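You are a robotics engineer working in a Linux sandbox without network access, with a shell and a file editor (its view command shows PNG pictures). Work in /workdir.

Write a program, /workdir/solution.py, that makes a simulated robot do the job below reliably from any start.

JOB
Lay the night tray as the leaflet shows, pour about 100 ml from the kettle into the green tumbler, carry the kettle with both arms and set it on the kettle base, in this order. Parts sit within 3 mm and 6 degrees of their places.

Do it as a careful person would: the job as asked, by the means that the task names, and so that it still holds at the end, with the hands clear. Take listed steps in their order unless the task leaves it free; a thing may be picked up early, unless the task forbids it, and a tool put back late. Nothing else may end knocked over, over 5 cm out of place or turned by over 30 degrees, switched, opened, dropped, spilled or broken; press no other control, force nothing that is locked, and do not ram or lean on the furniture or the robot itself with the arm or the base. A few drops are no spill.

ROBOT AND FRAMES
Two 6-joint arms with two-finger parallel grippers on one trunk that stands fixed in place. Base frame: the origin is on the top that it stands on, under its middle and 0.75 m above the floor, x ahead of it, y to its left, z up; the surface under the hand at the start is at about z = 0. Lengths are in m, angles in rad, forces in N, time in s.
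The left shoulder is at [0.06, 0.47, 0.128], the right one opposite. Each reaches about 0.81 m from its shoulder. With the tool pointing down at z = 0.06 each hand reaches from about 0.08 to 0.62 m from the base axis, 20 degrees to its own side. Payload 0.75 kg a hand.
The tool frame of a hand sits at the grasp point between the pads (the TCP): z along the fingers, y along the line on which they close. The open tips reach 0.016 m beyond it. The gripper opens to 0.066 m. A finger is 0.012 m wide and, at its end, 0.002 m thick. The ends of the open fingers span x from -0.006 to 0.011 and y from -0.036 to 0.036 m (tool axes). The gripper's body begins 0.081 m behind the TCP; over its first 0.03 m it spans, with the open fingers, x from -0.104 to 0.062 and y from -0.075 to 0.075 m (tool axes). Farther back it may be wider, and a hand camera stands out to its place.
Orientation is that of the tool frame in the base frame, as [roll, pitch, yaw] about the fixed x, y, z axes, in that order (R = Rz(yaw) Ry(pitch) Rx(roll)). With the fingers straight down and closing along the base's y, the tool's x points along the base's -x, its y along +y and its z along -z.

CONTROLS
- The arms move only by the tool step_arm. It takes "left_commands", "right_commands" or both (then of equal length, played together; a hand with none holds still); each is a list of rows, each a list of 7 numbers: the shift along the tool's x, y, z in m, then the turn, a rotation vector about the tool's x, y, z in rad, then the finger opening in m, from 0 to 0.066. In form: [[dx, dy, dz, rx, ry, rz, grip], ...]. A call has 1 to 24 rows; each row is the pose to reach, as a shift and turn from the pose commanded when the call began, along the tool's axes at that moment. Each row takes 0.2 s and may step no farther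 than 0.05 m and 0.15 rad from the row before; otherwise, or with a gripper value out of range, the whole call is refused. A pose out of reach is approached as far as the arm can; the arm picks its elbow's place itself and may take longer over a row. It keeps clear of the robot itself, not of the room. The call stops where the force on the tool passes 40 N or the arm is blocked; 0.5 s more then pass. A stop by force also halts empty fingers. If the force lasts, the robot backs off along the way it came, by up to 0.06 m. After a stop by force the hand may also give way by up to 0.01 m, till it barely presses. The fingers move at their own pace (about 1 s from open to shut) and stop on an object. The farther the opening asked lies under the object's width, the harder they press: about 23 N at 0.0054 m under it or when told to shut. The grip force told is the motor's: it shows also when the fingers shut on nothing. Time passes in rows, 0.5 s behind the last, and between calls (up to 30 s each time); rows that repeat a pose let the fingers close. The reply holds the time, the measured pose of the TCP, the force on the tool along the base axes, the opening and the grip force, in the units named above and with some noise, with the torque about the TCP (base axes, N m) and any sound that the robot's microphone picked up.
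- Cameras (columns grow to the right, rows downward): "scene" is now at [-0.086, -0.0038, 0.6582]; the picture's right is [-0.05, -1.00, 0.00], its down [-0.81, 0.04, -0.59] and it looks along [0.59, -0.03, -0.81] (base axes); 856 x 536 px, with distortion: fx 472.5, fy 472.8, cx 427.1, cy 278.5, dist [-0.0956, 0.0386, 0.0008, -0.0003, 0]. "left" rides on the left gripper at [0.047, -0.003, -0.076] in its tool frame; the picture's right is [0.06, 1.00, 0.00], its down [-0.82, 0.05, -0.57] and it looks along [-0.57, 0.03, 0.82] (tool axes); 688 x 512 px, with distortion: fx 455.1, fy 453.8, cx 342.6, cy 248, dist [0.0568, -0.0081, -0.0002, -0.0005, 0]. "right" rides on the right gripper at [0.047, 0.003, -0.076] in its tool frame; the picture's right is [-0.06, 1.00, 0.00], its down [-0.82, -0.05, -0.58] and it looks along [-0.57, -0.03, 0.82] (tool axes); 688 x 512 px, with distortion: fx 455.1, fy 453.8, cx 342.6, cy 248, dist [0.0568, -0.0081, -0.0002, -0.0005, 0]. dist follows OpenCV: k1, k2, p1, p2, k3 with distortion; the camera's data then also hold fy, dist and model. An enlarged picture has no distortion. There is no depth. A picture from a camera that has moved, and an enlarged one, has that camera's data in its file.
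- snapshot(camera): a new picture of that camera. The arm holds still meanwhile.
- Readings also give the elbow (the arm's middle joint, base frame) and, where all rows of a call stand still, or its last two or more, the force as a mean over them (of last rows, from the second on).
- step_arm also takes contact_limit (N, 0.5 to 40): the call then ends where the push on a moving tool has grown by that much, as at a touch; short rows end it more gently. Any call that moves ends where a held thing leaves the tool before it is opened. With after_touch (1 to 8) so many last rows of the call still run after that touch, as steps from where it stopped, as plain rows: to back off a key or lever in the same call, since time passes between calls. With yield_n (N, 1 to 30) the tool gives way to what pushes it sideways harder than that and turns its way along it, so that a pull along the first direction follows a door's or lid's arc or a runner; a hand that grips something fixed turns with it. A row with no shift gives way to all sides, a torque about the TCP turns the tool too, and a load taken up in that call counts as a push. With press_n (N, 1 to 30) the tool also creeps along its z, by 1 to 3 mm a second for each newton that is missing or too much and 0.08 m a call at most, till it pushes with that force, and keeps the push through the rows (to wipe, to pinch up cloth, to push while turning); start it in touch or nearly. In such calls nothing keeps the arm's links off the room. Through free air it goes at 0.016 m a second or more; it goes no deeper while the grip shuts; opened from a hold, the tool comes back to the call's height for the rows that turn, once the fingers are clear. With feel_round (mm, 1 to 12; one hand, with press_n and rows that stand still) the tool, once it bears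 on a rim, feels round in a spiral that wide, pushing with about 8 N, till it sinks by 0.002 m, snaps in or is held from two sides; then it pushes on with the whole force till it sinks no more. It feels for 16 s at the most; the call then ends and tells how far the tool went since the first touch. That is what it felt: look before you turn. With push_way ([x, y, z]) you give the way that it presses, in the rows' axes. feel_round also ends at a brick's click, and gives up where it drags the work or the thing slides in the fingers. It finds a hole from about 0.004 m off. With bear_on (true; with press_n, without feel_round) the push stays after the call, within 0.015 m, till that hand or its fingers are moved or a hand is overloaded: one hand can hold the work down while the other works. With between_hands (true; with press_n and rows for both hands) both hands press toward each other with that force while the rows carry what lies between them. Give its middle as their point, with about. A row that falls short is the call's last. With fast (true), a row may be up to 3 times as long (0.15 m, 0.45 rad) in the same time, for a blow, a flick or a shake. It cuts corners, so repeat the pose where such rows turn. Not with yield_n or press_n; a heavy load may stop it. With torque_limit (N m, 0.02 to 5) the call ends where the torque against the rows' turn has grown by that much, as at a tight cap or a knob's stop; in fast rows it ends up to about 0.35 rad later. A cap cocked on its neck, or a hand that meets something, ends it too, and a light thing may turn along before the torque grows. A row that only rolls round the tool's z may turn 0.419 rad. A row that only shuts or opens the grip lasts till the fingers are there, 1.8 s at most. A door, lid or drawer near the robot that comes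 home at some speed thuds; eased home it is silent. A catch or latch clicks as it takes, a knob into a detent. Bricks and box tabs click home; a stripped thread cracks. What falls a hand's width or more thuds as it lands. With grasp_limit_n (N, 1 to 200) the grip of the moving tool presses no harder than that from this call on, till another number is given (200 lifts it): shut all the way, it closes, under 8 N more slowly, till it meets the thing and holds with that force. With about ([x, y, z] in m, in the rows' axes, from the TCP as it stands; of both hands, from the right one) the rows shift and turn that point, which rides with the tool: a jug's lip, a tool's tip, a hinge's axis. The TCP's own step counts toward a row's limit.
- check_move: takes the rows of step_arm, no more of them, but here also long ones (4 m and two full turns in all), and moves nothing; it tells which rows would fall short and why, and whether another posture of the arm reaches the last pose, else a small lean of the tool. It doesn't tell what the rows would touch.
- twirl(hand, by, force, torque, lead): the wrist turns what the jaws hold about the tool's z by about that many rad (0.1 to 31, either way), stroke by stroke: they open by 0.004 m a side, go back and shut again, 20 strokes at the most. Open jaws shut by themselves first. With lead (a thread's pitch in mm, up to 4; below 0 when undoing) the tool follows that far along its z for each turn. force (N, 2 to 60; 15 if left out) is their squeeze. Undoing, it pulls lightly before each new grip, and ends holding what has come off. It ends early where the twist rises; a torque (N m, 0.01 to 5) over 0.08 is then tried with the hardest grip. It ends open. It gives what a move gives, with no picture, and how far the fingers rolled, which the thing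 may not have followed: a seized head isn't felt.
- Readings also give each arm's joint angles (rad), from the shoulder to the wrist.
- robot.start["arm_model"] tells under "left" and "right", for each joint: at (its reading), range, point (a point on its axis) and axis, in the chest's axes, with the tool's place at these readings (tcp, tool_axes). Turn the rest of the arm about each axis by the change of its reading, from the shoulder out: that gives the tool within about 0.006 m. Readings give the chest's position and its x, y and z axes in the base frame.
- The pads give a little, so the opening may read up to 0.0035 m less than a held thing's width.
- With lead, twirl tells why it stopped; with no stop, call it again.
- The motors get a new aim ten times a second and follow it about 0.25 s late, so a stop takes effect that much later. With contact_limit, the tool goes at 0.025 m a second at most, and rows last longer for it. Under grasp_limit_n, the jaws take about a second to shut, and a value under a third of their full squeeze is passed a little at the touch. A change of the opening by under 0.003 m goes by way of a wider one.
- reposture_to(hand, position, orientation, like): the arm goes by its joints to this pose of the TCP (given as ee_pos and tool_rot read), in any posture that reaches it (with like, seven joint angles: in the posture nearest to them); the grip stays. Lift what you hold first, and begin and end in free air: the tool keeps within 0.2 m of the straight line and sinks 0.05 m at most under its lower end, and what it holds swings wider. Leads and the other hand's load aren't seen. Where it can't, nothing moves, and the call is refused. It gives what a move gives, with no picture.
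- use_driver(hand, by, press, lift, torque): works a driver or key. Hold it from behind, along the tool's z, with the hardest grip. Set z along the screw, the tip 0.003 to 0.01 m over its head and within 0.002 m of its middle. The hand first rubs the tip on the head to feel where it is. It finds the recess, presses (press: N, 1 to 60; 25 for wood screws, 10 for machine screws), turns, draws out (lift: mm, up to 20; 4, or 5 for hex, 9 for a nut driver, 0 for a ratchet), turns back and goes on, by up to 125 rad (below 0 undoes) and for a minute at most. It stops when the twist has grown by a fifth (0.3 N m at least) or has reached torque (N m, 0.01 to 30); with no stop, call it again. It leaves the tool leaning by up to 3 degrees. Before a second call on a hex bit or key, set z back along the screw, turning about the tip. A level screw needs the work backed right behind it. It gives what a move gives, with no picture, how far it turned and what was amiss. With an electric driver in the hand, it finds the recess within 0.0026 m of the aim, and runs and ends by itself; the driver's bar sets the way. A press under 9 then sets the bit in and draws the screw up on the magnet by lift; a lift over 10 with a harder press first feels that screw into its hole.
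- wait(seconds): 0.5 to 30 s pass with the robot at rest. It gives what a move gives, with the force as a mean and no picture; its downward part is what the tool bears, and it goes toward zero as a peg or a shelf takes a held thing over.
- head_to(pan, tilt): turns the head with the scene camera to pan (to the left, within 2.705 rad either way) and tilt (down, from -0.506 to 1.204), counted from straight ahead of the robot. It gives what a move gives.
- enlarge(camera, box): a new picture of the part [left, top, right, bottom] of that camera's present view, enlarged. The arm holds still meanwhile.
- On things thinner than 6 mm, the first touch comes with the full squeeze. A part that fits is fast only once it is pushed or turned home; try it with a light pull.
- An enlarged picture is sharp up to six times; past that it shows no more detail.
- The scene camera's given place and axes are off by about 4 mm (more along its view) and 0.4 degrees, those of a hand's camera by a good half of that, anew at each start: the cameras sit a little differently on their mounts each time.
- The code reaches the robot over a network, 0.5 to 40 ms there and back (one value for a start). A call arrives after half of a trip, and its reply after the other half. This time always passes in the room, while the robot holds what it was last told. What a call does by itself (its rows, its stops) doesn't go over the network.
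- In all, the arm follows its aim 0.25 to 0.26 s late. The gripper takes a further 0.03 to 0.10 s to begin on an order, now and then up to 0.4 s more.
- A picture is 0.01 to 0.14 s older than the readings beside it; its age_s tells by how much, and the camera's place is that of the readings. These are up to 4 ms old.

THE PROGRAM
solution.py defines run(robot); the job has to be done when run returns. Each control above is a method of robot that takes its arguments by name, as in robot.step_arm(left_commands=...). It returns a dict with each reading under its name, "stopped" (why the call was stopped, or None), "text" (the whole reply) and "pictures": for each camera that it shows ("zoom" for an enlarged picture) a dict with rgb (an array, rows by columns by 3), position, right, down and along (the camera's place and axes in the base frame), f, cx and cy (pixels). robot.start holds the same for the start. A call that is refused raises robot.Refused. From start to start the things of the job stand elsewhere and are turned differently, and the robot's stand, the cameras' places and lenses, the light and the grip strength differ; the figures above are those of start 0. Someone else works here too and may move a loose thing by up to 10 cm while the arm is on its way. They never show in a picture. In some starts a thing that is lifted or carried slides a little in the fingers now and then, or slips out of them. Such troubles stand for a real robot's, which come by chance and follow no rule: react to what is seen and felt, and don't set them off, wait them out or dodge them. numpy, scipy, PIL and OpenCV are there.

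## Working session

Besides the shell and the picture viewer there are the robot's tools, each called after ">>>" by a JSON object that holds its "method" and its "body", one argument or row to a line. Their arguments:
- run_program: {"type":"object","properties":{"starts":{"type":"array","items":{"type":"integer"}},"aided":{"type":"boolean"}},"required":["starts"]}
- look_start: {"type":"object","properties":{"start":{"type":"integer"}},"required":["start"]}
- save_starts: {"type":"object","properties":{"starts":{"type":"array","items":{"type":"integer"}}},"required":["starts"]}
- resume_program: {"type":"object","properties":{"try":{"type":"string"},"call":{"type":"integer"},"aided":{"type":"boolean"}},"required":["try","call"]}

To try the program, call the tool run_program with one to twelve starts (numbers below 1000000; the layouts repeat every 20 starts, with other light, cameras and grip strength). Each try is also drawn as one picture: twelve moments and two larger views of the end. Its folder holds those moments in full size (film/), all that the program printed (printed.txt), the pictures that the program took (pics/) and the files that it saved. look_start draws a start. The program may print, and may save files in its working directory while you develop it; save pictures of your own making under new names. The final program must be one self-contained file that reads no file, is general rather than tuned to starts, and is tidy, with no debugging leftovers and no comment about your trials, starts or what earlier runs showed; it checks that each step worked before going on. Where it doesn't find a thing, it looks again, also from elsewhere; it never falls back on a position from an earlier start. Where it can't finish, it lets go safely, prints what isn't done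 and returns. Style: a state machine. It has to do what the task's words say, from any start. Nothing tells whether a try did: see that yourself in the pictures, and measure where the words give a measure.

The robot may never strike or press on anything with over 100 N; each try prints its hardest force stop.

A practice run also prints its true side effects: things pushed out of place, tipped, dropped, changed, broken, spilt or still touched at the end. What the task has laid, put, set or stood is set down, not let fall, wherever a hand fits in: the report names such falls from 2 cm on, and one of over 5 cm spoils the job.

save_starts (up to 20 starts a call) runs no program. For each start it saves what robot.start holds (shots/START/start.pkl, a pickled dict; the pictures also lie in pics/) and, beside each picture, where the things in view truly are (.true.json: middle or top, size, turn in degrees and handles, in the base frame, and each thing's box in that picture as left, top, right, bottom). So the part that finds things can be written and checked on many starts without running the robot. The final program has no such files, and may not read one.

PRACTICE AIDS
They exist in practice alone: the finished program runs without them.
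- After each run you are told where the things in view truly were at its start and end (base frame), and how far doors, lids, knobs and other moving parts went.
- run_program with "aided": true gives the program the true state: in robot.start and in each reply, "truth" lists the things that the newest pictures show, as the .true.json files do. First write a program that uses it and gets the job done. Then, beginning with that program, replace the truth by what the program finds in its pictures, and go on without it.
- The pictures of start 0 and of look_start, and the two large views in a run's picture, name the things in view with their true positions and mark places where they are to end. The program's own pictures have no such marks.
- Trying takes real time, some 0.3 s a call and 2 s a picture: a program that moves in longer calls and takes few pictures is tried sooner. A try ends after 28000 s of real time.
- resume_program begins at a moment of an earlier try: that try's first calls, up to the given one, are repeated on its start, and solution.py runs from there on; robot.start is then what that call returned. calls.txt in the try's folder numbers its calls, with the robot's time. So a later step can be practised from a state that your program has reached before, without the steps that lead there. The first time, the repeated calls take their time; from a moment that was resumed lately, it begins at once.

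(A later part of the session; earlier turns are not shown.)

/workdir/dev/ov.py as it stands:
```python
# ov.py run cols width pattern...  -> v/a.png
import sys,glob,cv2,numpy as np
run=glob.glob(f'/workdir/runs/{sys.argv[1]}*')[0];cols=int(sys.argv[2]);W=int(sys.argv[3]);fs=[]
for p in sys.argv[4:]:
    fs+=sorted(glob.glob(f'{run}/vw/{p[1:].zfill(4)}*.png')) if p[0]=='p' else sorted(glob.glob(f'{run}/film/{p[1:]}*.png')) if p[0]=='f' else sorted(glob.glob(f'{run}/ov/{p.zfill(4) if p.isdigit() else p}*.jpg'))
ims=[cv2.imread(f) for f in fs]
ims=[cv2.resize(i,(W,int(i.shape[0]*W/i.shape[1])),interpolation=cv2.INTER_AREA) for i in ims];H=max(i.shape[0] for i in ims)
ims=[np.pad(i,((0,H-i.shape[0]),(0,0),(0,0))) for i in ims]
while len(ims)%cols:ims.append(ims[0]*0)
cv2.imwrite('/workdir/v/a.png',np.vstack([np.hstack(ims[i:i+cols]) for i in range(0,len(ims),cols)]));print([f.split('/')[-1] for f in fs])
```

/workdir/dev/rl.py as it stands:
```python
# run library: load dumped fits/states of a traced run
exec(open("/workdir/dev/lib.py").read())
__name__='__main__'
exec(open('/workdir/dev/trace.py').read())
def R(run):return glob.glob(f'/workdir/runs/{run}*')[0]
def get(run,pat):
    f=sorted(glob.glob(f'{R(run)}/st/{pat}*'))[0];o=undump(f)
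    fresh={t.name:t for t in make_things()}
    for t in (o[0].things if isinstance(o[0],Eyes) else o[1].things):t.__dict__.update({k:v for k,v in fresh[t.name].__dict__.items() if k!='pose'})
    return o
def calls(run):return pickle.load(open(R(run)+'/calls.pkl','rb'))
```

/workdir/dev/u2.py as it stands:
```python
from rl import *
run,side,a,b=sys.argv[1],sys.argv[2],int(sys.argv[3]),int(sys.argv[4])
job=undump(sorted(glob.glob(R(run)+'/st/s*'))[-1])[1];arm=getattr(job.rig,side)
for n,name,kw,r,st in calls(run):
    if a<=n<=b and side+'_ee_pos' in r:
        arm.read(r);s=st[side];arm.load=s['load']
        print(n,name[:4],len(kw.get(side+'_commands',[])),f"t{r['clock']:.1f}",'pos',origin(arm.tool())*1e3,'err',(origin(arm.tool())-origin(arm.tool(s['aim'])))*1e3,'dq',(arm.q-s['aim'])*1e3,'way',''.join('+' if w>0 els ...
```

>>> {"method": "run_program", "body": {
  "starts": [49,41,42,57],
  "aided": true
}}

```text
start 49: the program ran to its end; ended at 250 s after 159 calls; force stops 0; side effects: nt card is still touched; nt card does not stay where it was left; picture: runs/014_start49/film.png
truly, at the start (base frame, m): bamboo night tray middle [0.26, 0.16, 0.008], turned -90.0 degrees; green tumbler middle [0.304, -0.026, 0.063], turned -169.0 degrees; camomile tin middle [0.464, 0.047, 0.031], turned 31.0 degrees; mini honey jar middle [0.157, 0.08, 0.023], turned 143.0 degrees; card holder middle [0.225, -0.22, 0.023], turned -90.0 degrees; good night card middle [0.305, -0.22, 0.038], turned -90.0 degrees; kettle middle [0.482, 0.258, 0.108], turned -93.0 degrees; kettle base middle [0.483, 0.285, 0.012], turned -93.0 degrees; kettle lid middle [0.484, 0.286, 0.192], turned to -0.0 degrees (shut 0.0, open 80.0); kettle switch middle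 [0.478, 0.184, 0.197], turned to 0.0 degrees (shut 0.0, open 14.0); mug middle [0.26, -0.445, 0.043], turned -125.0 degrees; lid middle [0.535, -0.62, 0.21], turned -80.0 degrees; mug middle [0.3, -0.585, 0.043], turned -140.0 degrees; sugar pot middle [0.425, -0.545, 0.021], turned -90.0 degrees; lid middle [0.53, -0.73, 0.21], turned -110.0 degrees; still water bottle middle [0.535, -0.62, 0.107], turned -80.0 degrees
truly, at the end (base frame, m): bamboo night tray middle [0.261, 0.159, 0.008], turned -90.0 degrees; green tumbler middle [0.304, -0.026, 0.063], turned -169.0 degrees; camomile tin middle [0.464, 0.047, 0.031], turned 31.0 degrees; mini honey jar middle [0.157, 0.08, 0.023], turned 143.0 degrees; card holder middle [0.226, 0.11, 0.02], turned 90.0 degrees; good night card middle [0.227, 0.108, 0.152], turned -90.0 degrees; kettle middle [0.482, 0.258, 0.108], turned -93.0 degrees; kettle base middle [0.483, 0.285, 0.012], turned -93.0 degrees; kettle switch middle [0.478, 0.184, 0.197], turned to 0.0 degrees (shut 0.0, open 14.0); night board middle [0.265, -0.135, 0.011], turned -90.0 degrees; kettle lid middle [0.484, 0.286, 0.192], turned to -0.0 degrees (shut 0.0, open 80.0); glass middle [0.405, 0.444, 0.05], turned -70.0 degrees; middle desk drawer middle [0.12, -0.152, -0.122], slid to 0.0 (shut 0.0, open 0.35); kettle cord middle [0.592, 0.156, 0.004]; spray bottle middle [0.43, 0.589, 0.103], turned -162.0 degrees; coiled cord middle [0.423, 0.741, 0.264]
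truly, parts that move: kettle lid turns from 0 (shut) to 80 (open) degrees: -0 at the start, -0 to -0 on the way, -0 at the end; kettle switch turns from 0 (shut) to 14 (open) degrees: 0 at the start, 0 to 0 on the way, 0 at the end; spray trigger turns from 0 (shut) to 20 (open) degrees: -0 at the start, -0 to -0 on the way, -0 at the end; middle desk drawer slides from 0 (shut) to 350 (open) mm: 0 at the start, 0 to 0 on the way, 0 at the end; left desk drawer slides from 0 (shut) to 350 (open) mm: 0 at the start, 0 to 0 on the way, 0 at the end
align: the right arm cannot reach along that line
carry: no way to set the card down
carry: no way to set the card down
carry: no way to set the card down
carry: no way to set the card down
carry: no way to set the card down
Not done: laying the card, laying the tin, laying the honey jar, laying the tumbler

start 41: the program ran to its end; ended at 410 s after 318 calls; force stops 0; side effects: none; picture: runs/014_start41/film.png
truly, at the start (base frame, m): bamboo night tray middle [0.223, 0.114, 0.008], turned -87.0 degrees; green tumbler middle [0.105, -0.055, 0.027], turned 80.0 degrees; camomile tin middle [0.273, -0.153, 0.039], turned 100.0 degrees; mini honey jar middle [0.366, -0.284, 0.023], turned -135.0 degrees; card holder middle [0.225, -0.27, 0.023], turned -90.0 degrees; good night card middle [0.305, -0.27, 0.038], turned -90.0 degrees; kettle middle [0.482, 0.208, 0.108], turned -93.0 degrees; kettle base middle [0.483, 0.235, 0.012], turned -93.0 degrees; kettle switch middle [0.478, 0.134, 0.197], turned to 0.0 degrees (shut 0.0, open 14.0); kettle lid middle [0.484, 0.236, 0.192], turned to -0.0 degrees (shut 0.0, open 80.0); mug middle [0.26, -0.495, 0.043], turned -125.0 degrees;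 lid middle [0.535, -0.67, 0.21], turned -80.0 degrees; mug middle [0.3, -0.635, 0.043], turned -140.0 degrees; night tray leaflet middle [0.512, -0.325, 0.133], turned -90.0 degrees; sugar pot middle [0.425, -0.595, 0.021], turned -90.0 degrees; glass middle [0.405, 0.394, 0.05], turned -70.0 degrees
truly, at the end (base frame, m): bamboo night tray middle [0.223, 0.114, 0.008], turned -87.0 degrees; green tumbler middle [0.105, -0.055, 0.027], turned 80.0 degrees; camomile tin middle [0.273, -0.154, 0.039], turned 100.0 degrees; mini honey jar middle [0.366, -0.284, 0.023], turned -135.0 degrees; card holder middle [0.191, 0.063, 0.02], turned -87.0 degrees; good night card middle [0.192, 0.063, 0.049], turned -87.0 degrees; kettle middle [0.482, 0.208, 0.108], turned -93.0 degrees; kettle base middle [0.483, 0.235, 0.012], turned -93.0 degrees; mug middle [0.26, -0.495, 0.043], turned -125.0 degrees; kettle lid middle [0.484, 0.236, 0.192], turned to -0.0 degrees (shut 0.0, open 80.0); glass middle [0.405, 0.394, 0.05], turned -70.0 degrees; spray trigger middle [0.478, 0.524, 0.167], turned to -0.0 degrees (shut 0.0, open 20.0); kettle switch middle [0.478, 0.134, 0.197], turned to 0.0 degrees (shut 0.0, open 14.0); spray bottle middle [0.456, 0.52, 0.103], turned -169.0 degrees; night tray leaflet middle [0.512, -0.325, 0.133], turned -90.0 degrees; night board middle [0.265, -0.186, 0.011], turned -90.0 degrees
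truly, parts that move: kettle switch turns from 0 (shut) to 14 (open) degrees: 0 at the start, 0 to 0 on the way, 0 at the end; kettle lid turns from 0 (shut) to 80 (open) degrees: -0 at the start, -0 to -0 on the way, -0 at the end; spray trigger turns from 0 (shut) to 20 (open) degrees: -0 at the start, -0 to -0 on the way, -0 at the end
choose: no way to take the card
choose: no way to take the card
Not done: laying the card, laying the tin, laying the honey jar, laying the tumbler

start 42: the program ran to its end; ended at 270 s after 194 calls; force stops 0; side effects: none; picture: runs/014_start42/film.png
truly, at the start (base frame, m): bamboo night tray middle [0.261, 0.071, 0.008], turned -98.0 degrees; green tumbler middle [0.287, -0.131, 0.063], turned 178.0 degrees; camomile tin middle [0.167, -0.136, 0.035], turned -139.0 degrees; mini honey jar middle [0.427, -0.095, 0.023], turned -15.0 degrees; card holder middle [0.292, -0.219, 0.023], turned 8.0 degrees; good night card middle [0.305, -0.32, 0.038], turned -90.0 degrees; kettle middle [0.482, 0.158, 0.108], turned -93.0 degrees; kettle base middle [0.483, 0.185, 0.012], turned -93.0 degrees; coiled cord middle [0.423, 0.641, 0.264]; spray trigger middle [0.48, 0.471, 0.167], turned to -0.0 degrees (shut 0.0, open 20.0); mug middle [0.26, -0.545, 0.043], turned -125.0 degrees; spray bottle middle [0.459, 0.462, 0.103], turned -159.0 degrees; glass middle [0.405, 0.344, 0.05], turned -70.0 degrees; night tray leaflet middle [0.512, -0.375, 0.133], turned -90.0 degrees; mug middle [0.3, -0.685, 0.043], turned -140.0 degrees; lid middle [0.535, -0.72, 0.21], turned -80.0 degrees
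truly, at the end (base frame, m): bamboo night tray middle [0.262, 0.07, 0.008], turned -98.0 degrees; green tumbler middle [0.287, -0.131, 0.063], turned 177.0 degrees; camomile tin middle [0.167, -0.136, 0.035], turned -139.0 degrees; mini honey jar middle [0.427, -0.095, 0.023], turned -15.0 degrees; card holder middle [0.22, 0.025, 0.02], turned 82.0 degrees; good night card middle [0.218, 0.028, 0.049], turned -98.0 degrees; kettle middle [0.482, 0.158, 0.108], turned -93.0 degrees; kettle base middle [0.483, 0.185, 0.012], turned -93.0 degrees; spray trigger middle [0.48, 0.471, 0.167], turned to -0.0 degrees (shut 0.0, open 20.0); mug middle [0.26, -0.545, 0.043], turned -125.0 degrees; coiled cord middle [0.423, 0.641, 0.264]; glass middle [0.405, 0.344, 0.05], turned -70.0 degrees; kettle lid middle [0.484, 0.186, 0.192], turned to -0.0 degrees (shut 0.0, open 80.0); night board middle [0.264, -0.235, 0.011], turned -90.0 degrees; spray bottle middle [0.459, 0.462, 0.103], turned -159.0 degrees; hair dryer middle [0.46, 0.624, 0.418], turned -89.0 degrees
truly, parts that move: spray trigger turns from 0 (shut) to 20 (open) degrees: -0 at the start, -0 to -0 on the way, -0 at the end; kettle lid turns from 0 (shut) to 80 (open) degrees: -0 at the start, -0 to -0 on the way, -0 at the end; kettle switch turns from 0 (shut) to 14 (open) degrees: 0 at the start, 0 to 0 on the way, 0 at the end; middle desk drawer slides from 0 (shut) to 350 (open) mm: 0 at the start, 0 to 0 on the way, 0 at the end; left desk drawer slides from 0 (shut) to 350 (open) mm: 0 at the start, 0 to 0 on the way, 0 at the end
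choose: no way to take the card
choose: no way to take the card
choose: no way to take the card
choose: no way to take the card
choose: no way to take the card
Not done: laying the card, laying the tin, laying the honey jar, laying the tumbler

start 57: the program ran to its end; ended at 599 s after 448 calls; force stops 0; side effects: none; picture: runs/014_start57/film.png
truly, at the start (base frame, m): bamboo night tray middle [0.26, 0.16, 0.008], turned -90.0 degrees; green tumbler middle [0.131, 0.12, 0.055], turned -68.0 degrees; camomile tin middle [0.101, 0.015, 0.031], turned 152.0 degrees; mini honey jar middle [0.379, -0.059, 0.02], turned 89.0 degrees; card holder middle [0.387, -0.258, 0.015], turned -90.0 degrees; good night card middle [0.305, -0.22, 0.038], turned -90.0 degrees; kettle middle [0.482, 0.258, 0.108], turned -93.0 degrees; kettle base middle [0.483, 0.285, 0.012], turned -93.0 degrees; kettle lid middle [0.484, 0.286, 0.192], turned to -0.0 degrees (shut 0.0, open 80.0); kettle switch middle [0.478, 0.184, 0.197], turned to 0.0 degrees (shut 0.0, open 14.0); mug middle [0.26, -0.445, 0.043], turned -125.0 degrees; lid middle [0.535, -0.62, 0.21], turned -80.0 degrees; mug middle [0.3, -0.585, 0.043], turned -140.0 degrees; sugar pot middle [0.425, -0.545, 0.021], turned -90.0 degrees; lid middle [0.53, -0.73, 0.21], turned -110.0 degrees; still water bottle middle [0.535, -0.62, 0.107], turned -80.0 degrees
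truly, at the end (base frame, m): bamboo night tray middle [0.26, 0.163, 0.008], turned -89.0 degrees; green tumbler middle [0.131, 0.12, 0.055], turned -68.0 degrees; camomile tin middle [0.285, 0.155, 0.036], turned -180.0 degrees; mini honey jar middle [0.286, 0.079, 0.028], turned -169.0 degrees; card holder middle [0.226, 0.113, 0.02], turned 91.0 degrees; good night card middle [0.227, 0.113, 0.049], turned -90.0 degrees; kettle middle [0.482, 0.258, 0.108], turned -93.0 degrees; kettle base middle [0.483, 0.285, 0.012], turned -93.0 degrees; mug middle [0.26, -0.445, 0.043], turned -125.0 degrees; kettle lid middle [0.484, 0.286, 0.192], turned to -0.0 degrees (shut 0.0, open 80.0); glass middle [0.405, 0.444, 0.05], turned -70.0 degrees; kettle switch middle [0.478, 0.184, 0.197], turned to 0.0 degrees (shut 0.0, open 14.0); mug middle [0.3, -0.585, 0.043], turned -140.0 degrees; night tray leaflet middle [0.512, -0.275, 0.133], turned -90.0 degrees; night board middle [0.265, -0.135, 0.011], turned -90.0 degrees; spray trigger middle [0.522, 0.589, 0.167], turned to -0.0 degrees (shut 0.0, open 20.0)
truly, parts that move: kettle lid turns from 0 (shut) to 80 (open) degrees: -0 at the start, -0 to -0 on the way, -0 at the end; kettle switch turns from 0 (shut) to 14 (open) degrees: 0 at the start, 0 to 0 on the way, 0 at the end; spray trigger turns from 0 (shut) to 20 (open) degrees: -0 at the start, -0 to -0 on the way, -0 at the end; middle desk drawer slides from 0 (shut) to 350 (open) mm: 0 at the start, 0 to 0 on the way, 0 at the end; left desk drawer slides from 0 (shut) to 350 (open) mm: 0 at the start, 0 to 0 on the way, 0 at the end
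grasp: the tin is no longer between the fingers
choose: no way to take the card holder
choose: no way to take the card holder
choose: no way to take the card holder
choose: no way to take the card holder
Not done: laying the card holder, laying the tumbler
```

```bash
cd /workdir && cat > dev/tr.sh <<'EOF'
#!/bin/bash
# tr.sh run from to
awk -v a=$2 -v b=${3:-99999} '$1>=a && $1<=b' /workdir/runs/$1*/trace.txt | sed -e 's/  */ /g' -e 's/\[ /[/g' -e 's/ \]/]/g' -e 's/ w0.00//' -e 's/ real[0-9]* cpu[0-9]*//' -e 's/np.float64(\([0-9.]\{5\}\)[0-9]*)/\1/' -e 's/(array(//' | cut -c1-170
EOF
chmod +x dev/tr.sh; dev/tr.sh 014_start57 70 | grep -v "not confirmed: \(kettle\|leaflet\|board\)" | head -230; tail -qn1 runs/014*/trace.txt
```

```text
 73 not confirmed: card q0.50
 74 CHOOSE clock156
 75 plan card holder right cost5.3 final1 lean20>20 h30 roll12 from[396. -267. 0.] to[234. 102.6 5.]
 75 REACH card holder clock156
 77 match_before_hand card holder q0.80 seen422 [2.5 0.9 0.1]mm [0.2 -0.5 0.2]deg
 78 settle 1 calls [0.5 0.4 1.9] [-0.2 -0.2 0.3]
 78 GRASP card holder clock165
 79 settle 1 calls [0.2 -0.1 1.5] [0.1 -0.1 -0.3]
 80 match card holder q0.78 seen418 [0.2 0.2 0.5]mm [0.1 -0.4 0.1]deg
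 82 grip (0.0,) ['23.1 33.1N']
 82 LIFT card holder clock170
 85 match_held card holder q0.85 seen278 [2. -0.4 1.4]mm [-0.5 -1.9 0.6]deg
 85 CARRY card holder clock171
 85 plan card holder right cost4.9 final0 lean23>22 h29 roll0 from[401.3 -262.8 37.8] to[150. -280. 0.]
 87 ALIGN card holder clock178
 90 match_held card holder q0.86 seen277 [-0.6 -0.1 0.7]mm [-0.3 1.4 -0.1]deg
 90 INSERT card holder clock178
 91 settle 1 calls [-0.3 0.2 0.6] [-0.2 -0.1 -0.]
 94 match_held card holder q0.84 seen277 [0. -0.2 0.1]mm [-0.2 -0.1 -0.1]deg
 94 RELEASE card holder clock182
 96 grip (0.041,) ['41.1 0.0N']
 97 LOOK card holder clock187
 102 not confirmed: card q0.49
 103 CHOOSE card holder clock192
 104 plan card holder right cost2.8 final1 lean40>40 h30 roll0 from[149.6 -282. 0.7] to[234. 102.6 5.]
 104 REACH card holder clock192
 106 match_before_hand card holder q0.83 seen379 [2.2 -0.5 -0.1]mm [0.3 -0.2 -0.]deg
 109 settle 3 calls [-0.1 -0.5 -1.6] [-0.1 0.2 0.2]
 109 GRASP card holder clock202
 110 settle 1 calls [-0. 0.7 1.] [0.3 0.1 0.1]
 111 match card holder q0.85 seen349 [-0.2 0.1 0.4]mm [0.2 -0.2 0.1]deg
 113 grip (0.0,) ['22.9 33.5N']
 113 LIFT card holder clock207
 116 match_held card holder q0.86 seen372 [1.2 -0.4 -0.2]mm [-0. -0.1 0.2]deg
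 116 CARRY card holder clock208
 116 plan card holder right cost1.8 final1 lean41>40 h30 roll0 from[150.8 -281. 37.3] to[234. 102.6 5.]
 120 ALIGN card holder clock220
 123 match tray q0.84 seen1468 [0.1 -0.4 0.1]mm [0.1 -0. -0.]deg
 123 match_held card holder q0.84 seen398 [0.2 0.2 0.3]mm [0.4 -0.3 -0.1]deg
 123 INSERT card holder clock221
 126 settle 3 calls [0.5 0.1 0.7] [-0. 0.2 -0.1]
 132 match tray q0.83 seen1082 [1.6 0.6 -0.1]mm [0.2 0.1 0.3]deg
 132 match_held card holder q0.85 seen373 [-0.3 -0.1 -0.4]mm [-0.1 0.4 0.]deg
 132 RELEASE card holder clock231
 134 grip (0.041,) ['40.8 0.0N']
 135 LOOK card holder clock236
 140 not confirmed: card q0.50
 141 CHOOSE card holder clock242
 142 plan card right cost2.1 final1 lean19>20 h46 roll0 from[314.7 -229.3 7.8] to[235. 101.5 18.1]
 142 REACH card clock242
 144 match_before_hand card q0.70 seen162 [-1.7 0.1 1.]mm [0.7 0.2 0.2]deg
 145 settle 1 calls [1.1 0.2 1.3] [0.1 0.1 -0.]
 145 GRASP card clock249
 146 settle 1 calls [0.3 -0.9 0.4] [-0.1 -0. -0.1]
 147 match card q0.74 seen156 [0.3 -1.5 0.4]mm [-1.3 0. 0.]deg
 149 grip (0.0,) ['0.8 32.9N']
 149 LIFT card clock254
 152 match_held card q0.73 seen291 [-0.7 -0. 0.1]mm [-0.1 0.3 -0.]deg
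 152 CARRY card clock255
 152 plan card right cost0.7 final1 lean19>20 h45 roll0 from[314.4 -227.3 48.] to[235. 101.5 18.1]
 153 ALIGN card clock260
 156 match tray q0.82 seen1533 [0.1 -0.3 -0.1]mm [0. 0.1 0.]deg
 156 match_held card q0.47 seen150 [-18. -0. 1.6]mm [-0. 14.8 0.]deg
 159 match tray q0.81 seen1372 [-0.4 -0.3 0.3]mm [0.2 0. -0.]deg
 159 match_held card q0.66 seen122 [19.1 0. -2.6]mm [0. -15.5 -0.]deg
 162 match tray q0.82 seen1510 [0.2 -0.2 0.3]mm [0. 0.1 0.]deg
 162 match_held card q0.43 seen148 [-18. 0. 3.2]mm [-0. 15.1 0.]deg
 165 match tray q0.81 seen1378 [-0.2 -0.2 0.1]mm [0.1 -0. -0.]deg
 165 match_held card q0.66 seen120 [18.7 0. -0.4]mm [0. -15.3 -0.]deg
 165 INSERT card clock267
 172 settle 7 calls [0.2 -0.9 -1.] [-0.1 0.1 -0.1]
 178 match tray q0.81 seen1229 [0. -0.2 0.1]mm [0.1 0.1 -0.]deg
 178 match_held card q0.24 seen39 [0.5 -0. -0.9]mm [0. -0.2 0.]deg
 179 ALIGN card clock286
 182 match tray q0.82 seen1510 [-0. -0.3 0.1]mm [0.1 0.1 0.]deg
 182 match_held card q0.26 seen157 [-24.2 -0. 1.]mm [0. 19.7 0.]deg
 182 INSERT card clock287
 185 settle 3 calls [-0.6 -0.2 0.8] [0.1 0.1 -0.]
 191 match tray q0.81 seen1224 [-0. -0.3 0.2]mm [0.2 0.1 -0.]deg
 191 match_held card q0.28 seen44 [0.5 -0. -1.3]mm [0. -0.2 0.]deg
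 192 ALIGN card clock298
 195 match tray q0.82 seen1513 [0.2 -0.2 0.2]mm [0.1 0.1 0.]deg
 195 match_held card q0.36 seen158 [-20.4 -0. 1.2]mm [-0. 15.2 0.]deg
 195 INSERT card clock299
 200 settle 5 calls [0.6 0.5 0.9] [0.3 -0.1 -0.2]
 206 match tray q0.81 seen1229 [0.1 -0.1 0.1]mm [0.1 0.1 -0.]deg
 206 match_held card q0.30 seen47 [0.6 -0. -1.2]mm [0. -0.3 0.]deg
 207 ALIGN card clock312
 210 match tray q0.82 seen1509 [0.1 -0.3 0.1]mm [0.1 0.1 0.]deg
 210 match_held card q0.37 seen148 [-19.1 -0. 0.7]mm [-0. 15.1 0.]deg
 210 INSERT card clock313
 211 settle 1 calls [0.4 1.1 0.5] [-0. -0. -0.1]
 217 match tray q0.81 seen1225 [-0.1 -0.1 0.1]mm [0.2 0.1 -0.]deg
 217 match_held card q0.29 seen45 [0.6 -0. -1.3]mm [0. -0.3 0.]deg
 218 ALIGN card clock322
 221 match tray q0.82 seen1517 [-0.1 -0.3 0.3]mm [0. 0.1 0.]deg
 221 match_held card q0.39 seen155 [-20. -0. 1.2]mm [-0. 15. 0.]deg
 221 INSERT card clock323
 222 settle 1 calls [-0.1 -0.7 0.9] [-0.1 0. 0.]
 228 match tray q0.80 seen1245 [-0.2 -0.1 0.3]mm [0.1 0.1 -0.]deg
 228 match_held card q0.28 seen44 [0.7 -0. -1.3]mm [0. -0.5 0.]deg
 228 RELEASE card clock329
 230 grip (0.019,) ['18.7 0.0N']
 231 LOOK card clock334
 237 CHOOSE card clock340
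 238 plan tin left cost0.9 final1 lean10>10 h46 roll0 from[110.6 7.9 0.1] to[294. 144. 5.1]
 238 REACH tin clock340
 240 match_before_hand tin q0.76 seen187 [-0.4 -0.4 -2.1]mm [-1. 1.5 -0.1]deg
 243 settle 3 calls [1.1 -0.2 0.9] [-0.2 0.1 0.1]
 243 GRASP tin clock351
 244 settle 1 calls [0.9 -0.1 0.6] [-0.2 -0. 0.3]
 245 match tin q0.79 seen157 [0.2 -0. 2.1]mm [0.4 -1.1 0.]deg
 247 grip (0.0,) ['42.9 32.8N']
 247 LIFT tin clock356
 250 match_held tin q0.83 seen203 [0.8 0.6 0.5]mm [0.2 -1.5 -0.2]deg
 250 CARRY tin clock357
 250 plan tin left cost0.5 final1 lean12>11 h42 roll0 from[110.2 9.9 35.2] to[294. 144. 5.1]
 253 ALIGN tin clock364
 256 match tray q0.82 seen1314 [0. -0.4 -0.2]mm [0. -0. -0.]deg
 256 match_held tin q0.78 seen268 [0. 0.3 -0.2]mm [0.1 0.1 0.1]deg
 256 INSERT tin clock365
 259 settle 3 calls [0.8 -0.8 -0.2] [0.1 0.1 -0.1]
 265 match tray q0.80 seen1336 [-0.9 -0.3 -0.4]mm [0.1 0. 0.1]deg
 265 match_held tin q0.80 seen139 [-0.4 -0.5 0.1]mm [-0.2 0.5 -0.2]deg
 265 RELEASE tin clock375
 267 grip (0.061,) ['61.9 0.1N']
 268 LOOK tin clock379
 273 not confirmed: tin q0.73
 274 measure tin q0.63 w0.55 seen235 [284.5, 142.7, 48.2]), 'lean6')
 274 CHOOSE tin clock384
 275 plan tin left cost0.7 final1 lean6>0 h46 roll0 from[280.9 143.6 17.4] to[294.1 145. 5.]
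 275 REACH tin clock384
 277 match_before_hand tin q0.38 seen233 [3.8 -0.1 -1.2]mm [0.6 -0.3 -0.2]deg
 277 LOOK tin clock392
 282 CHOOSE tin clock397
 283 plan tin left cost0.7 final1 lean6>0 h46 roll0 from[281. 143.6 17.4] to[294.2 145. 5.]
 283 REACH tin clock397
 285 match_before_hand tin q0.40 seen232 [2.8 -0.8 2.9]mm [0.6 -2.2 -0.7]deg
 285 LOOK tin clock402
 290 CHOOSE tin clock406
 291 plan tin left cost0.7 final1 lean6>0 h46 roll0 from[281.1 143.6 17.3] to[294.2 145. 5.]
 291 REACH tin clock406
 293 match_before_hand tin q0.36 seen233 [3.9 1.4 0.9]mm [0.9 -2.1 -0.2]deg
 293 LOOK tin clock411
 298 CHOOSE tin clock416
 299 plan tin left cost0.7 final1 lean6>0 h46 roll0 from[281.1 143.6 17.2] to[294.2 145. 5.]
 299 REACH tin clock416
 301 match_before_hand tin q0.42 seen234 [1.9 0.8 3.4]mm [0.8 -1. -0.3]deg
 304 settle 3 calls [0.4 0. 0.6] [-0.1 0.1 0.]
 304 GRASP tin clock424
 305 settle 1 calls [-0.8 -0.1 0.2] [-0. -0. -0.1]
 306 match tin q0.31 seen213 [1.7 -0.5 -2.2]mm [1.4 -1.5 0.3]deg
 306 TROUBLE the tin is no longer between the fingers
 306 RECOVER tin clock426
 309 grip (0.061,) ['61.9 0.1N']
 311 LOOK tin clock432
 315 not confirmed: tin q0.46
 316 measure tin q0.60 w0.53 seen236 [286.3, 142.8, 47.5]), 'lean4')
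 316 CHOOSE tin clock437
 317 not confirmed: tin q0.62
 318 measure tin q0.60 w0.53 seen236 [286.2, 142.8, 47.5]), 'lean4')
 318 plan tin left cost0.7 final1 lean4>0 h46 roll0 from[284.3 143.5 16.7] to[294.2 145. 4.9]
 318 REACH tin clock437
 320 match_before_hand tin q0.47 seen231 [3.5 0.9 -0.1]mm [-0. -2.1 -0.3]deg
 323 settle 3 calls [0.1 0.8 -1.] [-0. -0.1 0.]
 323 GRASP tin clock453
 324 settle 1 calls [-0.2 -0.3 1.4] [-0. -0.1 0.1]
 325 match tin q0.48 seen202 [5.2 -1.5 0.6]mm [0.8 -6.2 -0.2]deg
 327 grip (0.0,) ['43.2 33.2N']
 327 LIFT tin clock458
 330 match_held tin q0.69 seen293 [-0. 0.4 -9.2]mm [0.4 6.5 -0.2]deg
 330 CARRY tin clock459
 330 plan tin left cost0.3 final1 lean3>7 h54 roll0 from[286.1 146.8 42.4] to[294.2 145. 4.9]
 331 ALIGN tin clock461
 334 match tray q0.79 seen1470 [-1. -1.1 0.2]mm [0. -0.1 0.]deg
 334 match_held tin q0.84 seen309 [6.9 0.5 -1.3]mm [0.4 -7.5 0.1]deg
 337 match tray q0.80 seen1441 [-1. -1.2 0.2]mm [-0. -0.1 0.]deg
 337 match_held tin q0.83 seen344 [0.1 0. -0.2]mm [-0.2 -0. 0.1]deg
 337 INSERT tin clock464
 342 settle 5 calls [0.9 0.9 0.2] [-0.1 -0.1 -0.1]
 348 match tray q0.78 seen1380 [-1.9 -0.9 0.2]mm [0. -0.1 0.1]deg
 348 match_held tin q0.83 seen177 [-0.6 -0.4 0.4]mm [-0.2 0.4 -0.2]deg
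 348 RELEASE tin clock477
 350 grip (0.061,) ['62.1 0.1N']
 351 LOOK tin clock482
 356 CHOOSE tin clock485
 357 plan honey jar right cost7.8 final0 lean3>0 h25 roll0 from[363.7 -66.3 21.8] to[77.4 -80. 20.]
 357 REACH honey jar clock485
 360 match_before_hand honey jar q0.77 seen332 [-1. -1.2 0.7]mm [0.2 1.8 0.3]deg
 361 settle 1 calls [1. 0. -0.3] [-0.2 0.3 0.1]
 361 GRASP honey jar clock499
 364 settle 3 calls [0. -0.2 0.1] [0.1 -0.1 -0.2]
 365 match honey jar q0.76 seen308 [0.4 0.2 -0.1]mm [0.1 -0. 0.]deg
 367 grip (0.0,) ['36.1 33.3N']
 367 LIFT honey jar clock506
 370 match_held honey jar q0.79 seen220 [0.4 -0.4 -0.7]mm [-0.2 -0.7 0.]deg
 370 CARRY honey jar clock508
 370 plan honey jar right cost6.4 final0 lean3>1 h26 roll0 from[363.2 -66.3 55.7] to[77.4 -80. 20.]
 372 ALIGN honey jar clock516
 375 match_held honey jar q0.78 seen216 [0. -0.1 0.]mm [-0.2 -0.1 0.]deg
 375 INSERT honey jar clock517
 378 settle 3 calls [-0.4 0.1 1.2] [0.1 0. 0.3]
 381 match_held honey jar q0.80 seen223 [0.7 0. 0.]mm [-0. -1.1 0.]deg
 381 RELEASE honey jar clock522
 383 grip (0.056,) ['56.4 0.1N']
 384 LOOK honey jar clock527
 391 CHOOSE honey jar clock537
 392 plan honey jar right cost3.3 final1 lean31>60 h34 roll0 from[77.4 -80.4 21.2] to[296.3 69.8 5.]
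 392 REACH honey jar clock537
 394 match_before_hand honey jar q0.74 seen284 [0.4 0.4 0.8]mm [-0. -0.7 -1.5]deg
 397 settle 3 calls [0.9 0.6 0.] [-0.4 -0.2 -0.2]
 397 GRASP honey jar clock549
 398 settle 1 calls [-1. -0.8 0.8] [0.2 0. -0.2]
 399 match honey jar q0.72 seen259 [-1. 0.2 -0.4]mm [0. 1.1 0.2]deg
 401 grip (0.0,) ['36.1 33.0N']
 401 LIFT honey jar clock554
 404 match_held honey jar q0.73 seen340 [-0.2 -0.6 0.2]mm [-0.4 0.8 -0.]deg
 404 CARRY honey jar clock556
 404 plan honey jar right cost2.1 final1 lean31>61 h33 roll0 from[78.2 -81.2 58.7] to[296.3 69.8 5.]
 407 ALIGN honey jar clock566
 410 match tray q0.81 seen583 [0. -0.3 -0.2]mm [0. 0.1 0.]deg
 410 match_held honey jar q0.75 seen243 [0. -0.1 -0.1]mm [0. -0. 0.]deg
 410 INSERT honey jar clock567
 413 settle 3 calls [0.1 0.3 0.6] [0.3 -0.1 -0.2]
 419 match tray q0.80 seen685 [-1.6 -0.7 -0.1]mm [0.1 0.1 0.1]deg
 419 match_held honey jar q0.73 seen181 [1. -0.5 -0.]mm [-0.5 -0.4 -0.]deg
 419 RELEASE honey jar clock577
 421 grip (0.056,) ['57.2 0.0N']
 422 LOOK honey jar clock582
 427 not confirmed: card holder q0.36
 318 END clock410 real851 cpu106
 194 END clock264 real505 cpu44
 159 END clock250 real448 cpu40
 448 END clock590 real1160 cpu84
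```

```bash
cd /workdir && python dev/ov.py 014_start57 3 640 0156_match_held 0159_match_held 0178_match_held p273 0274 0277 p427 0428 0430; dev/tr.sh 014_start57 423 436
```

```text
['0156_match_held_card.jpg', '0159_match_held_card.jpg', '0178_match_held_card.jpg', '0273.png', '0274_measure_tin.jpg', '0277_match_before_hand_tin.jpg', '0427.png', '0430_measure_holder.jpg']
 426 not confirmed: kettle q0.65
 427 not confirmed: card holder q0.36
 428 not confirmed: card holder q0.30
 429 measure card holder q0.70 w0.23 seen175 [223.3, 103.1, 30.4]), 'lean92')
 430 measure card holder q0.56 w0.19 seen420 [671.2, -44.5, 30.4]), 'lean90')
 431 measure card holder q0.51 w0.20 seen433 [14.9, -606.8, 19.5]), 'lean171')
 432 CHOOSE honey jar clock590
 433 plan card holder None
 433 plan card holder None
 433 TROUBLE no way to take the card holder
 433 RECOVER card holder clock590
 433 LOOK card holder clock590
 435 not confirmed: kettle q0.65
```

View /workdir/v/a.png

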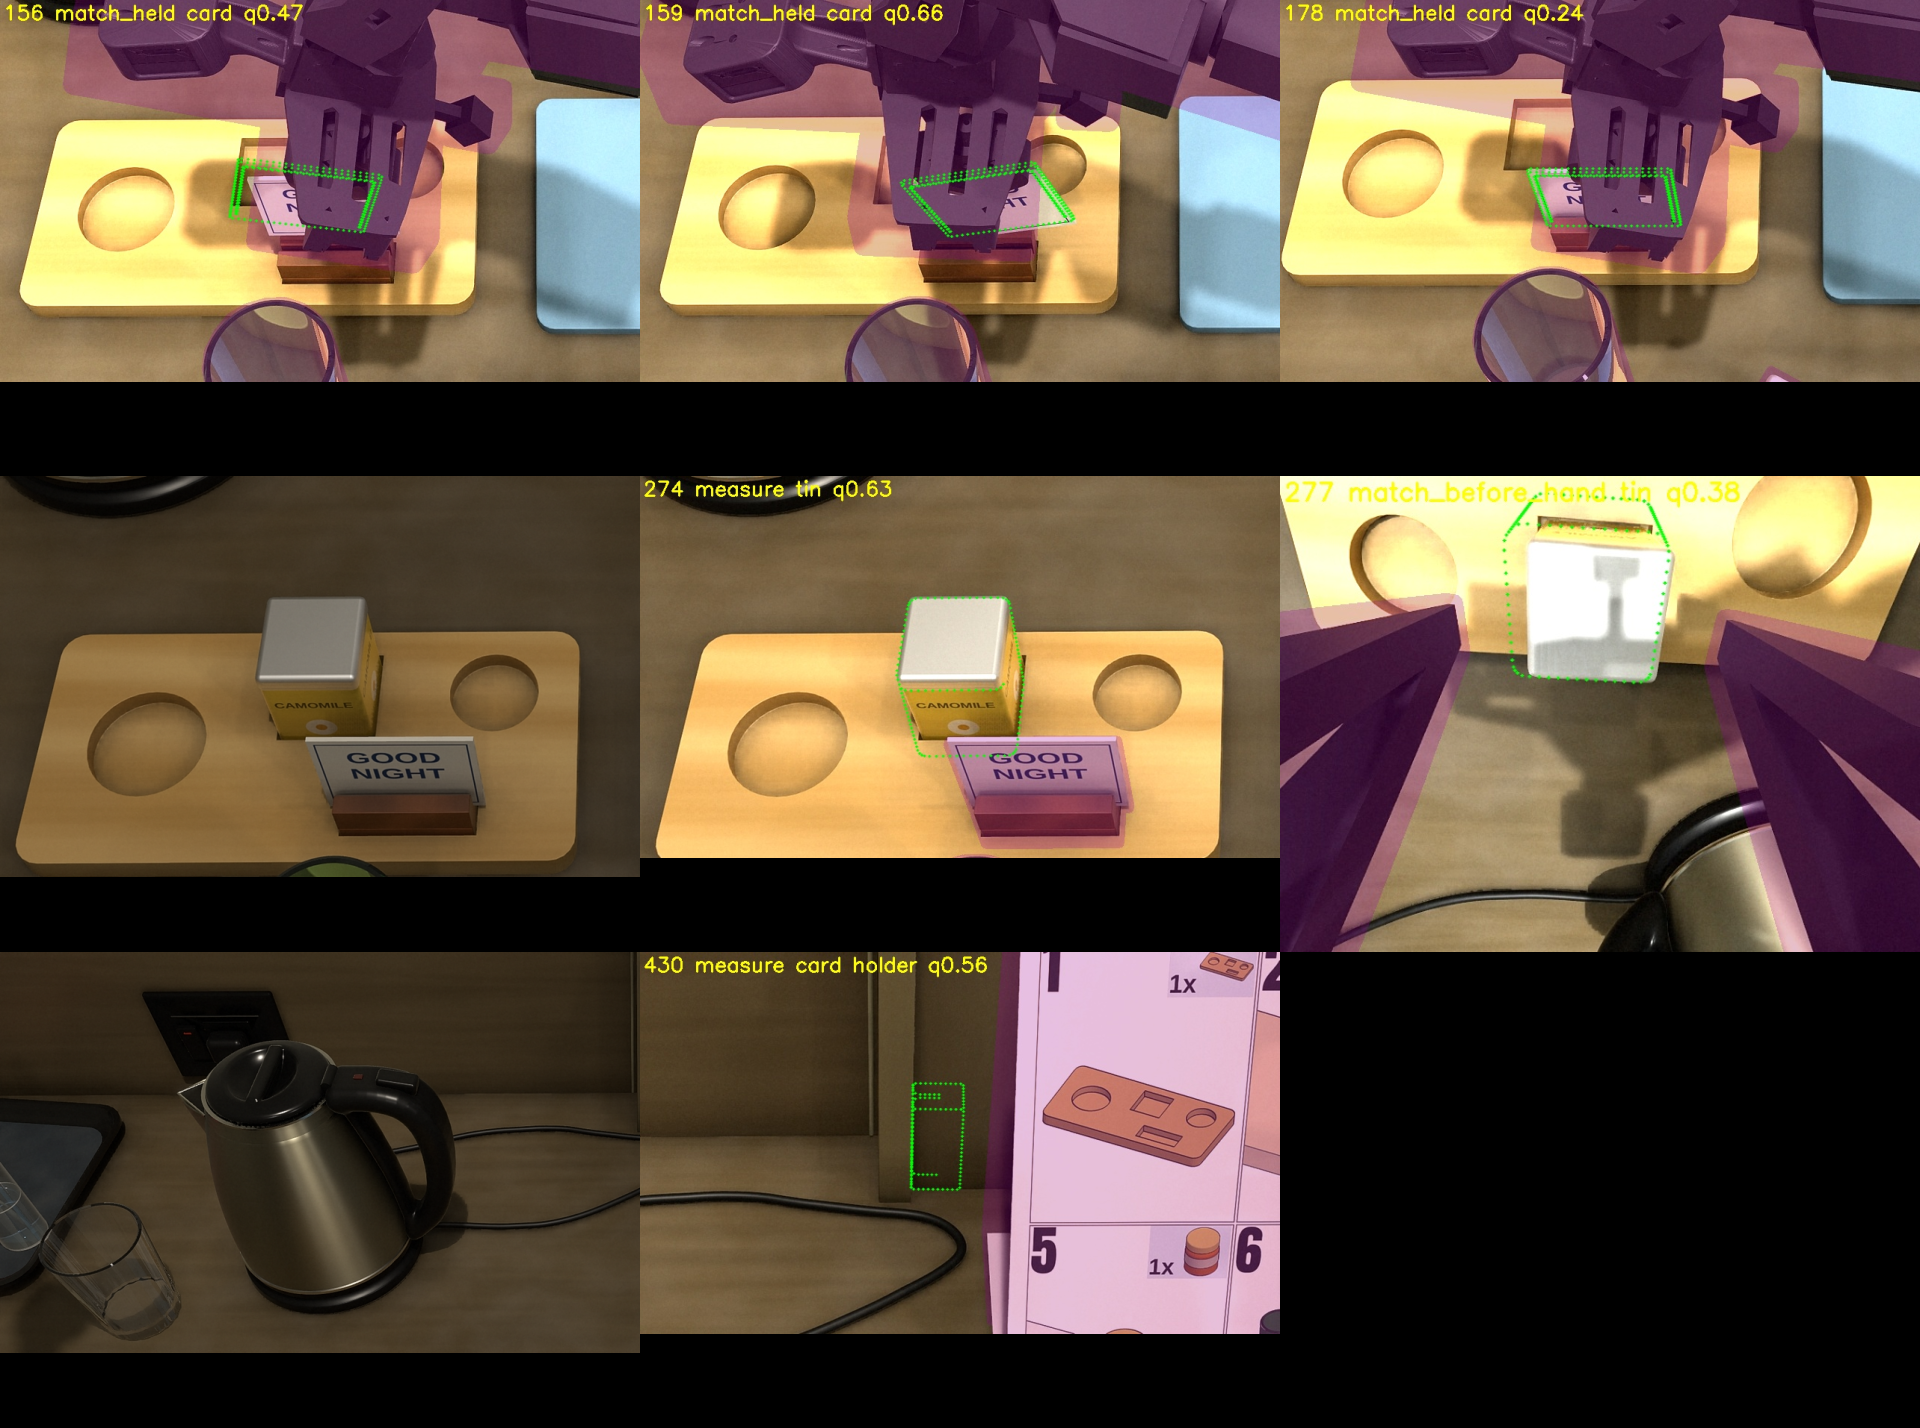

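```bash
cd /workdir && cat > dev/u3.py <<'EOF'
from rl import *
run,name=sys.argv[1:3];last=None
for n,c,kw,r,st in calls(run):
    if int(sys.argv[3])<=n<=int(sys.argv[4]):
        o=[o for o in r.get('truth') or [] if name in o['name']]
        if o:
            d={k:v for k,v in o[0].items() if k in('centre','yaw','foot_top_z','size','tilt','up')}
            if d!=last:print(n,c,d)
            last=d
EOF
python dev/u3.py 014_start57 tin 250 360;python dev/u3.py 014_start57 bamboo 100 460; python dev/u2.py 014_start57 left 257 268 | cut -c1-75,150-; python dev/ov.py 014_start57 2 856 0265_match_held p273 p355 | head -1
```

```text
250 enlarge {'centre': [0.101, 0.017, 0.066], 'size': [0.045, 0.045, 0.062], 'yaw': 151.0, 'tilt': 1, 'foot_top_z': [0.035, 0.097]}
251 step_arm {'centre': [0.101, 0.015, 0.128], 'size': [0.045, 0.045, 0.062], 'yaw': 151.0, 'tilt': 0, 'foot_top_z': [0.097, 0.159]}
252 step_arm {'centre': [0.284, 0.151, 0.139], 'size': [0.045, 0.045, 0.062], 'yaw': -180.0, 'tilt': 1, 'foot_top_z': [0.108, 0.171]}
253 step_arm {'centre': [0.284, 0.15, 0.082], 'size': [0.045, 0.045, 0.062], 'yaw': -180.0, 'tilt': 1, 'foot_top_z': [0.051, 0.113]}
254 step_arm {'centre': [0.284, 0.149, 0.071], 'size': [0.045, 0.045, 0.062], 'yaw': -180.0, 'tilt': 7, 'foot_top_z': [0.036, 0.106]}
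256 enlarge {'centre': [0.284, 0.149, 0.071], 'size': [0.045, 0.045, 0.062], 'yaw': -180.0, 'tilt': 7, 'foot_top_z': [0.036, 0.105]}
257 step_arm {'centre': [0.284, 0.15, 0.059], 'size': [0.045, 0.045, 0.062], 'yaw': 180.0, 'tilt': 7, 'foot_top_z': [0.024, 0.094]}
258 step_arm {'centre': [0.284, 0.152, 0.062], 'size': [0.045, 0.045, 0.062], 'yaw': 180.0, 'tilt': 7, 'foot_top_z': [0.028, 0.097]}
259 step_arm {'centre': [0.286, 0.151, 0.058], 'size': [0.045, 0.045, 0.062], 'yaw': 180.0, 'tilt': 7, 'foot_top_z': [0.023, 0.092]}
260 step_arm {'centre': [0.285, 0.151, 0.047], 'size': [0.045, 0.045, 0.062], 'yaw': 180.0, 'tilt': 7, 'foot_top_z': [0.012, 0.082]}
261 step_arm {'centre': [0.287, 0.155, 0.046], 'size': [0.045, 0.045, 0.062], 'yaw': 180.0, 'tilt': 7, 'foot_top_z': [0.011, 0.081]}
262 step_arm {'centre': [0.286, 0.153, 0.041], 'size': [0.045, 0.045, 0.062], 'yaw': -180.0, 'tilt': 0, 'foot_top_z': [0.009, 0.072]}
263 step_arm {'centre': [0.286, 0.153, 0.036], 'size': [0.045, 0.045, 0.062], 'yaw': -180.0, 'tilt': 0, 'foot_top_z': [0.005, 0.067]}
326 step_arm {'centre': [0.285, 0.152, 0.037], 'size': [0.045, 0.045, 0.062], 'yaw': -180.0, 'tilt': 2, 'foot_top_z': [0.005, 0.069]}
327 wait {'centre': [0.285, 0.151, 0.037], 'size': [0.045, 0.045, 0.062], 'yaw': -180.0, 'tilt': 2, 'foot_top_z': [0.005, 0.068]}
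328 step_arm {'centre': [0.284, 0.153, 0.071], 'size': [0.045, 0.045, 0.062], 'yaw': -180.0, 'tilt': 2, 'foot_top_z': [0.039, 0.104]}
330 enlarge {'centre': [0.284, 0.153, 0.072], 'size': [0.045, 0.045, 0.062], 'yaw': -180.0, 'tilt': 2, 'foot_top_z': [0.04, 0.104]}
331 step_arm {'centre': [0.287, 0.153, 0.077], 'size': [0.045, 0.045, 0.062], 'yaw': -180.0, 'tilt': 7, 'foot_top_z': [0.044, 0.111]}
332 step_arm {'centre': [0.287, 0.151, 0.068], 'size': [0.045, 0.045, 0.062], 'yaw': -179.0, 'tilt': 5, 'foot_top_z': [0.034, 0.101]}
334 enlarge {'centre': [0.287, 0.152, 0.068], 'size': [0.045, 0.045, 0.062], 'yaw': -179.0, 'tilt': 5, 'foot_top_z': [0.034, 0.101]}
335 step_arm {'centre': [0.283, 0.152, 0.07], 'size': [0.045, 0.045, 0.062], 'yaw': 180.0, 'tilt': 7, 'foot_top_z': [0.036, 0.105]}
338 step_arm {'centre': [0.284, 0.152, 0.06], 'size': [0.045, 0.045, 0.062], 'yaw': 180.0, 'tilt': 8, 'foot_top_z': [0.025, 0.095]}
339 step_arm {'centre': [0.282, 0.154, 0.064], 'size': [0.045, 0.045, 0.062], 'yaw': -180.0, 'tilt': 8, 'foot_top_z': [0.029, 0.099]}
340 step_arm {'centre': [0.283, 0.153, 0.06], 'size': [0.045, 0.045, 0.062], 'yaw': -180.0, 'tilt': 7, 'foot_top_z': [0.025, 0.095]}
341 step_arm {'centre': [0.284, 0.154, 0.064], 'size': [0.045, 0.045, 0.062], 'yaw': -180.0, 'tilt': 7, 'foot_top_z': [0.029, 0.098]}
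342 step_arm {'centre': [0.285, 0.154, 0.059], 'size': [0.045, 0.045, 0.062], 'yaw': 180.0, 'tilt': 7, 'foot_top_z': [0.024, 0.094]}
343 step_arm {'centre': [0.286, 0.154, 0.046], 'size': [0.045, 0.045, 0.062], 'yaw': -180.0, 'tilt': 7, 'foot_top_z': [0.012, 0.081]}
344 step_arm {'centre': [0.287, 0.157, 0.045], 'size': [0.045, 0.045, 0.062], 'yaw': 180.0, 'tilt': 7, 'foot_top_z': [0.01, 0.079]}
345 step_arm {'centre': [0.285, 0.155, 0.04], 'size': [0.045, 0.045, 0.062], 'yaw': -180.0, 'tilt': 0, 'foot_top_z': [0.009, 0.071]}
346 step_arm {'centre': [0.285, 0.154, 0.036], 'size': [0.045, 0.045, 0.062], 'yaw': -180.0, 'tilt': 0, 'foot_top_z': [0.005, 0.067]}
100 enlarge {'centre': [0.26, 0.16, 0.008], 'size': [0.25, 0.12, 0.015], 'yaw': -90.0, 'tilt': 0, 'foot_top_z': [0.0, 0.015]}
129 step_arm {'centre': [0.261, 0.158, 0.008], 'size': [0.25, 0.12, 0.015], 'yaw': -90.0, 'tilt': 0, 'foot_top_z': [0.0, 0.015]}
130 step_arm {'centre': [0.261, 0.159, 0.008], 'size': [0.25, 0.12, 0.015], 'yaw': -90.0, 'tilt': 0, 'foot_top_z': [0.0, 0.015]}
262 step_arm {'centre': [0.261, 0.16, 0.008], 'size': [0.25, 0.12, 0.015], 'yaw': -90.0, 'tilt': 0, 'foot_top_z': [0.0, 0.015]}
328 step_arm {'centre': [0.26, 0.161, 0.008], 'size': [0.25, 0.12, 0.015], 'yaw': -90.0, 'tilt': 0, 'foot_top_z': [0.0, 0.015]}
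345 step_arm {'centre': [0.26, 0.162, 0.008], 'size': [0.25, 0.12, 0.015], 'yaw': -89.0, 'tilt': 0, 'foot_top_z': [0.0, 0.015]}
346 step_arm {'centre': [0.261, 0.162, 0.008], 'size': [0.25, 0.12, 0.015], 'yaw': -89.0, 'tilt': 0, 'foot_top_z': [0.0, 0.015]}
415 step_arm {'centre': [0.26, 0.162, 0.008], 'size': [0.25, 0.12, 0.015], 'yaw': -89.0, 'tilt': 0, 'foot_top_z': [0.0, 0.015]}
416 step_arm {'centre': [0.26, 0.163, 0.008], 'size': [0.25, 0.12, 0.015], 'yaw': -89.0, 'tilt': 0, 'foot_top_z': [0.0, 0.015]}
257 step 4 t366.5 pos [295.1 144.   69.6] err [-0.6 -0.6  1.2] dq [-0.6 -1.0429
258 step 2 t367.4 pos [295.2 145.2  73.1] err [-0.6  0.5 -5.3] dq [-0.2 13..4] 0.0429
259 step 4 t368.8 pos [296.5 143.8  68.2] err [ 0.7 -0.9 -0.2] dq [ 0.3  4..7] 0.0429
260 step 4 t370.1 pos [296.  144.4  58. ] err [ 0.3 -0.2  1.3] dq [ 0.6 -0..2] 0.0429
261 step 3 t371.2 pos [298.2 148.5  56.4] err [-2.5 -0.3 -0.3] dq [-2.7 -1..3] 0.0429
262 step 9 t373.6 pos [295.8 146.1  51.3] err [-0.7  0.4  0.3] dq [ 1.9 -3..1] 0.0429
263 step 3 t374.7 pos [295.8 145.5  46.6] err [-0.1  0.9  1.8] dq [ 1.3 -6. 0.0429
266 step 3 t376.3 pos [295.4 144.9  46.1] err [-0.5  0.3  1.3] dq [ 0.4 -6..9] 0.0619
267 wait 0 t377.4 pos [295.3 145.1  45.9] err [-0.6  0.5  1. ] dq [ 0.8 -5..2] 0.0619
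268 step 7 t379.3 pos [305.3 145.6  94.9] err [-1.4  0.7 -3.9] dq [-1.4  7..1] 0.0619
['0265_match_held_tin.jpg', '0273.png', '0355.png']
```

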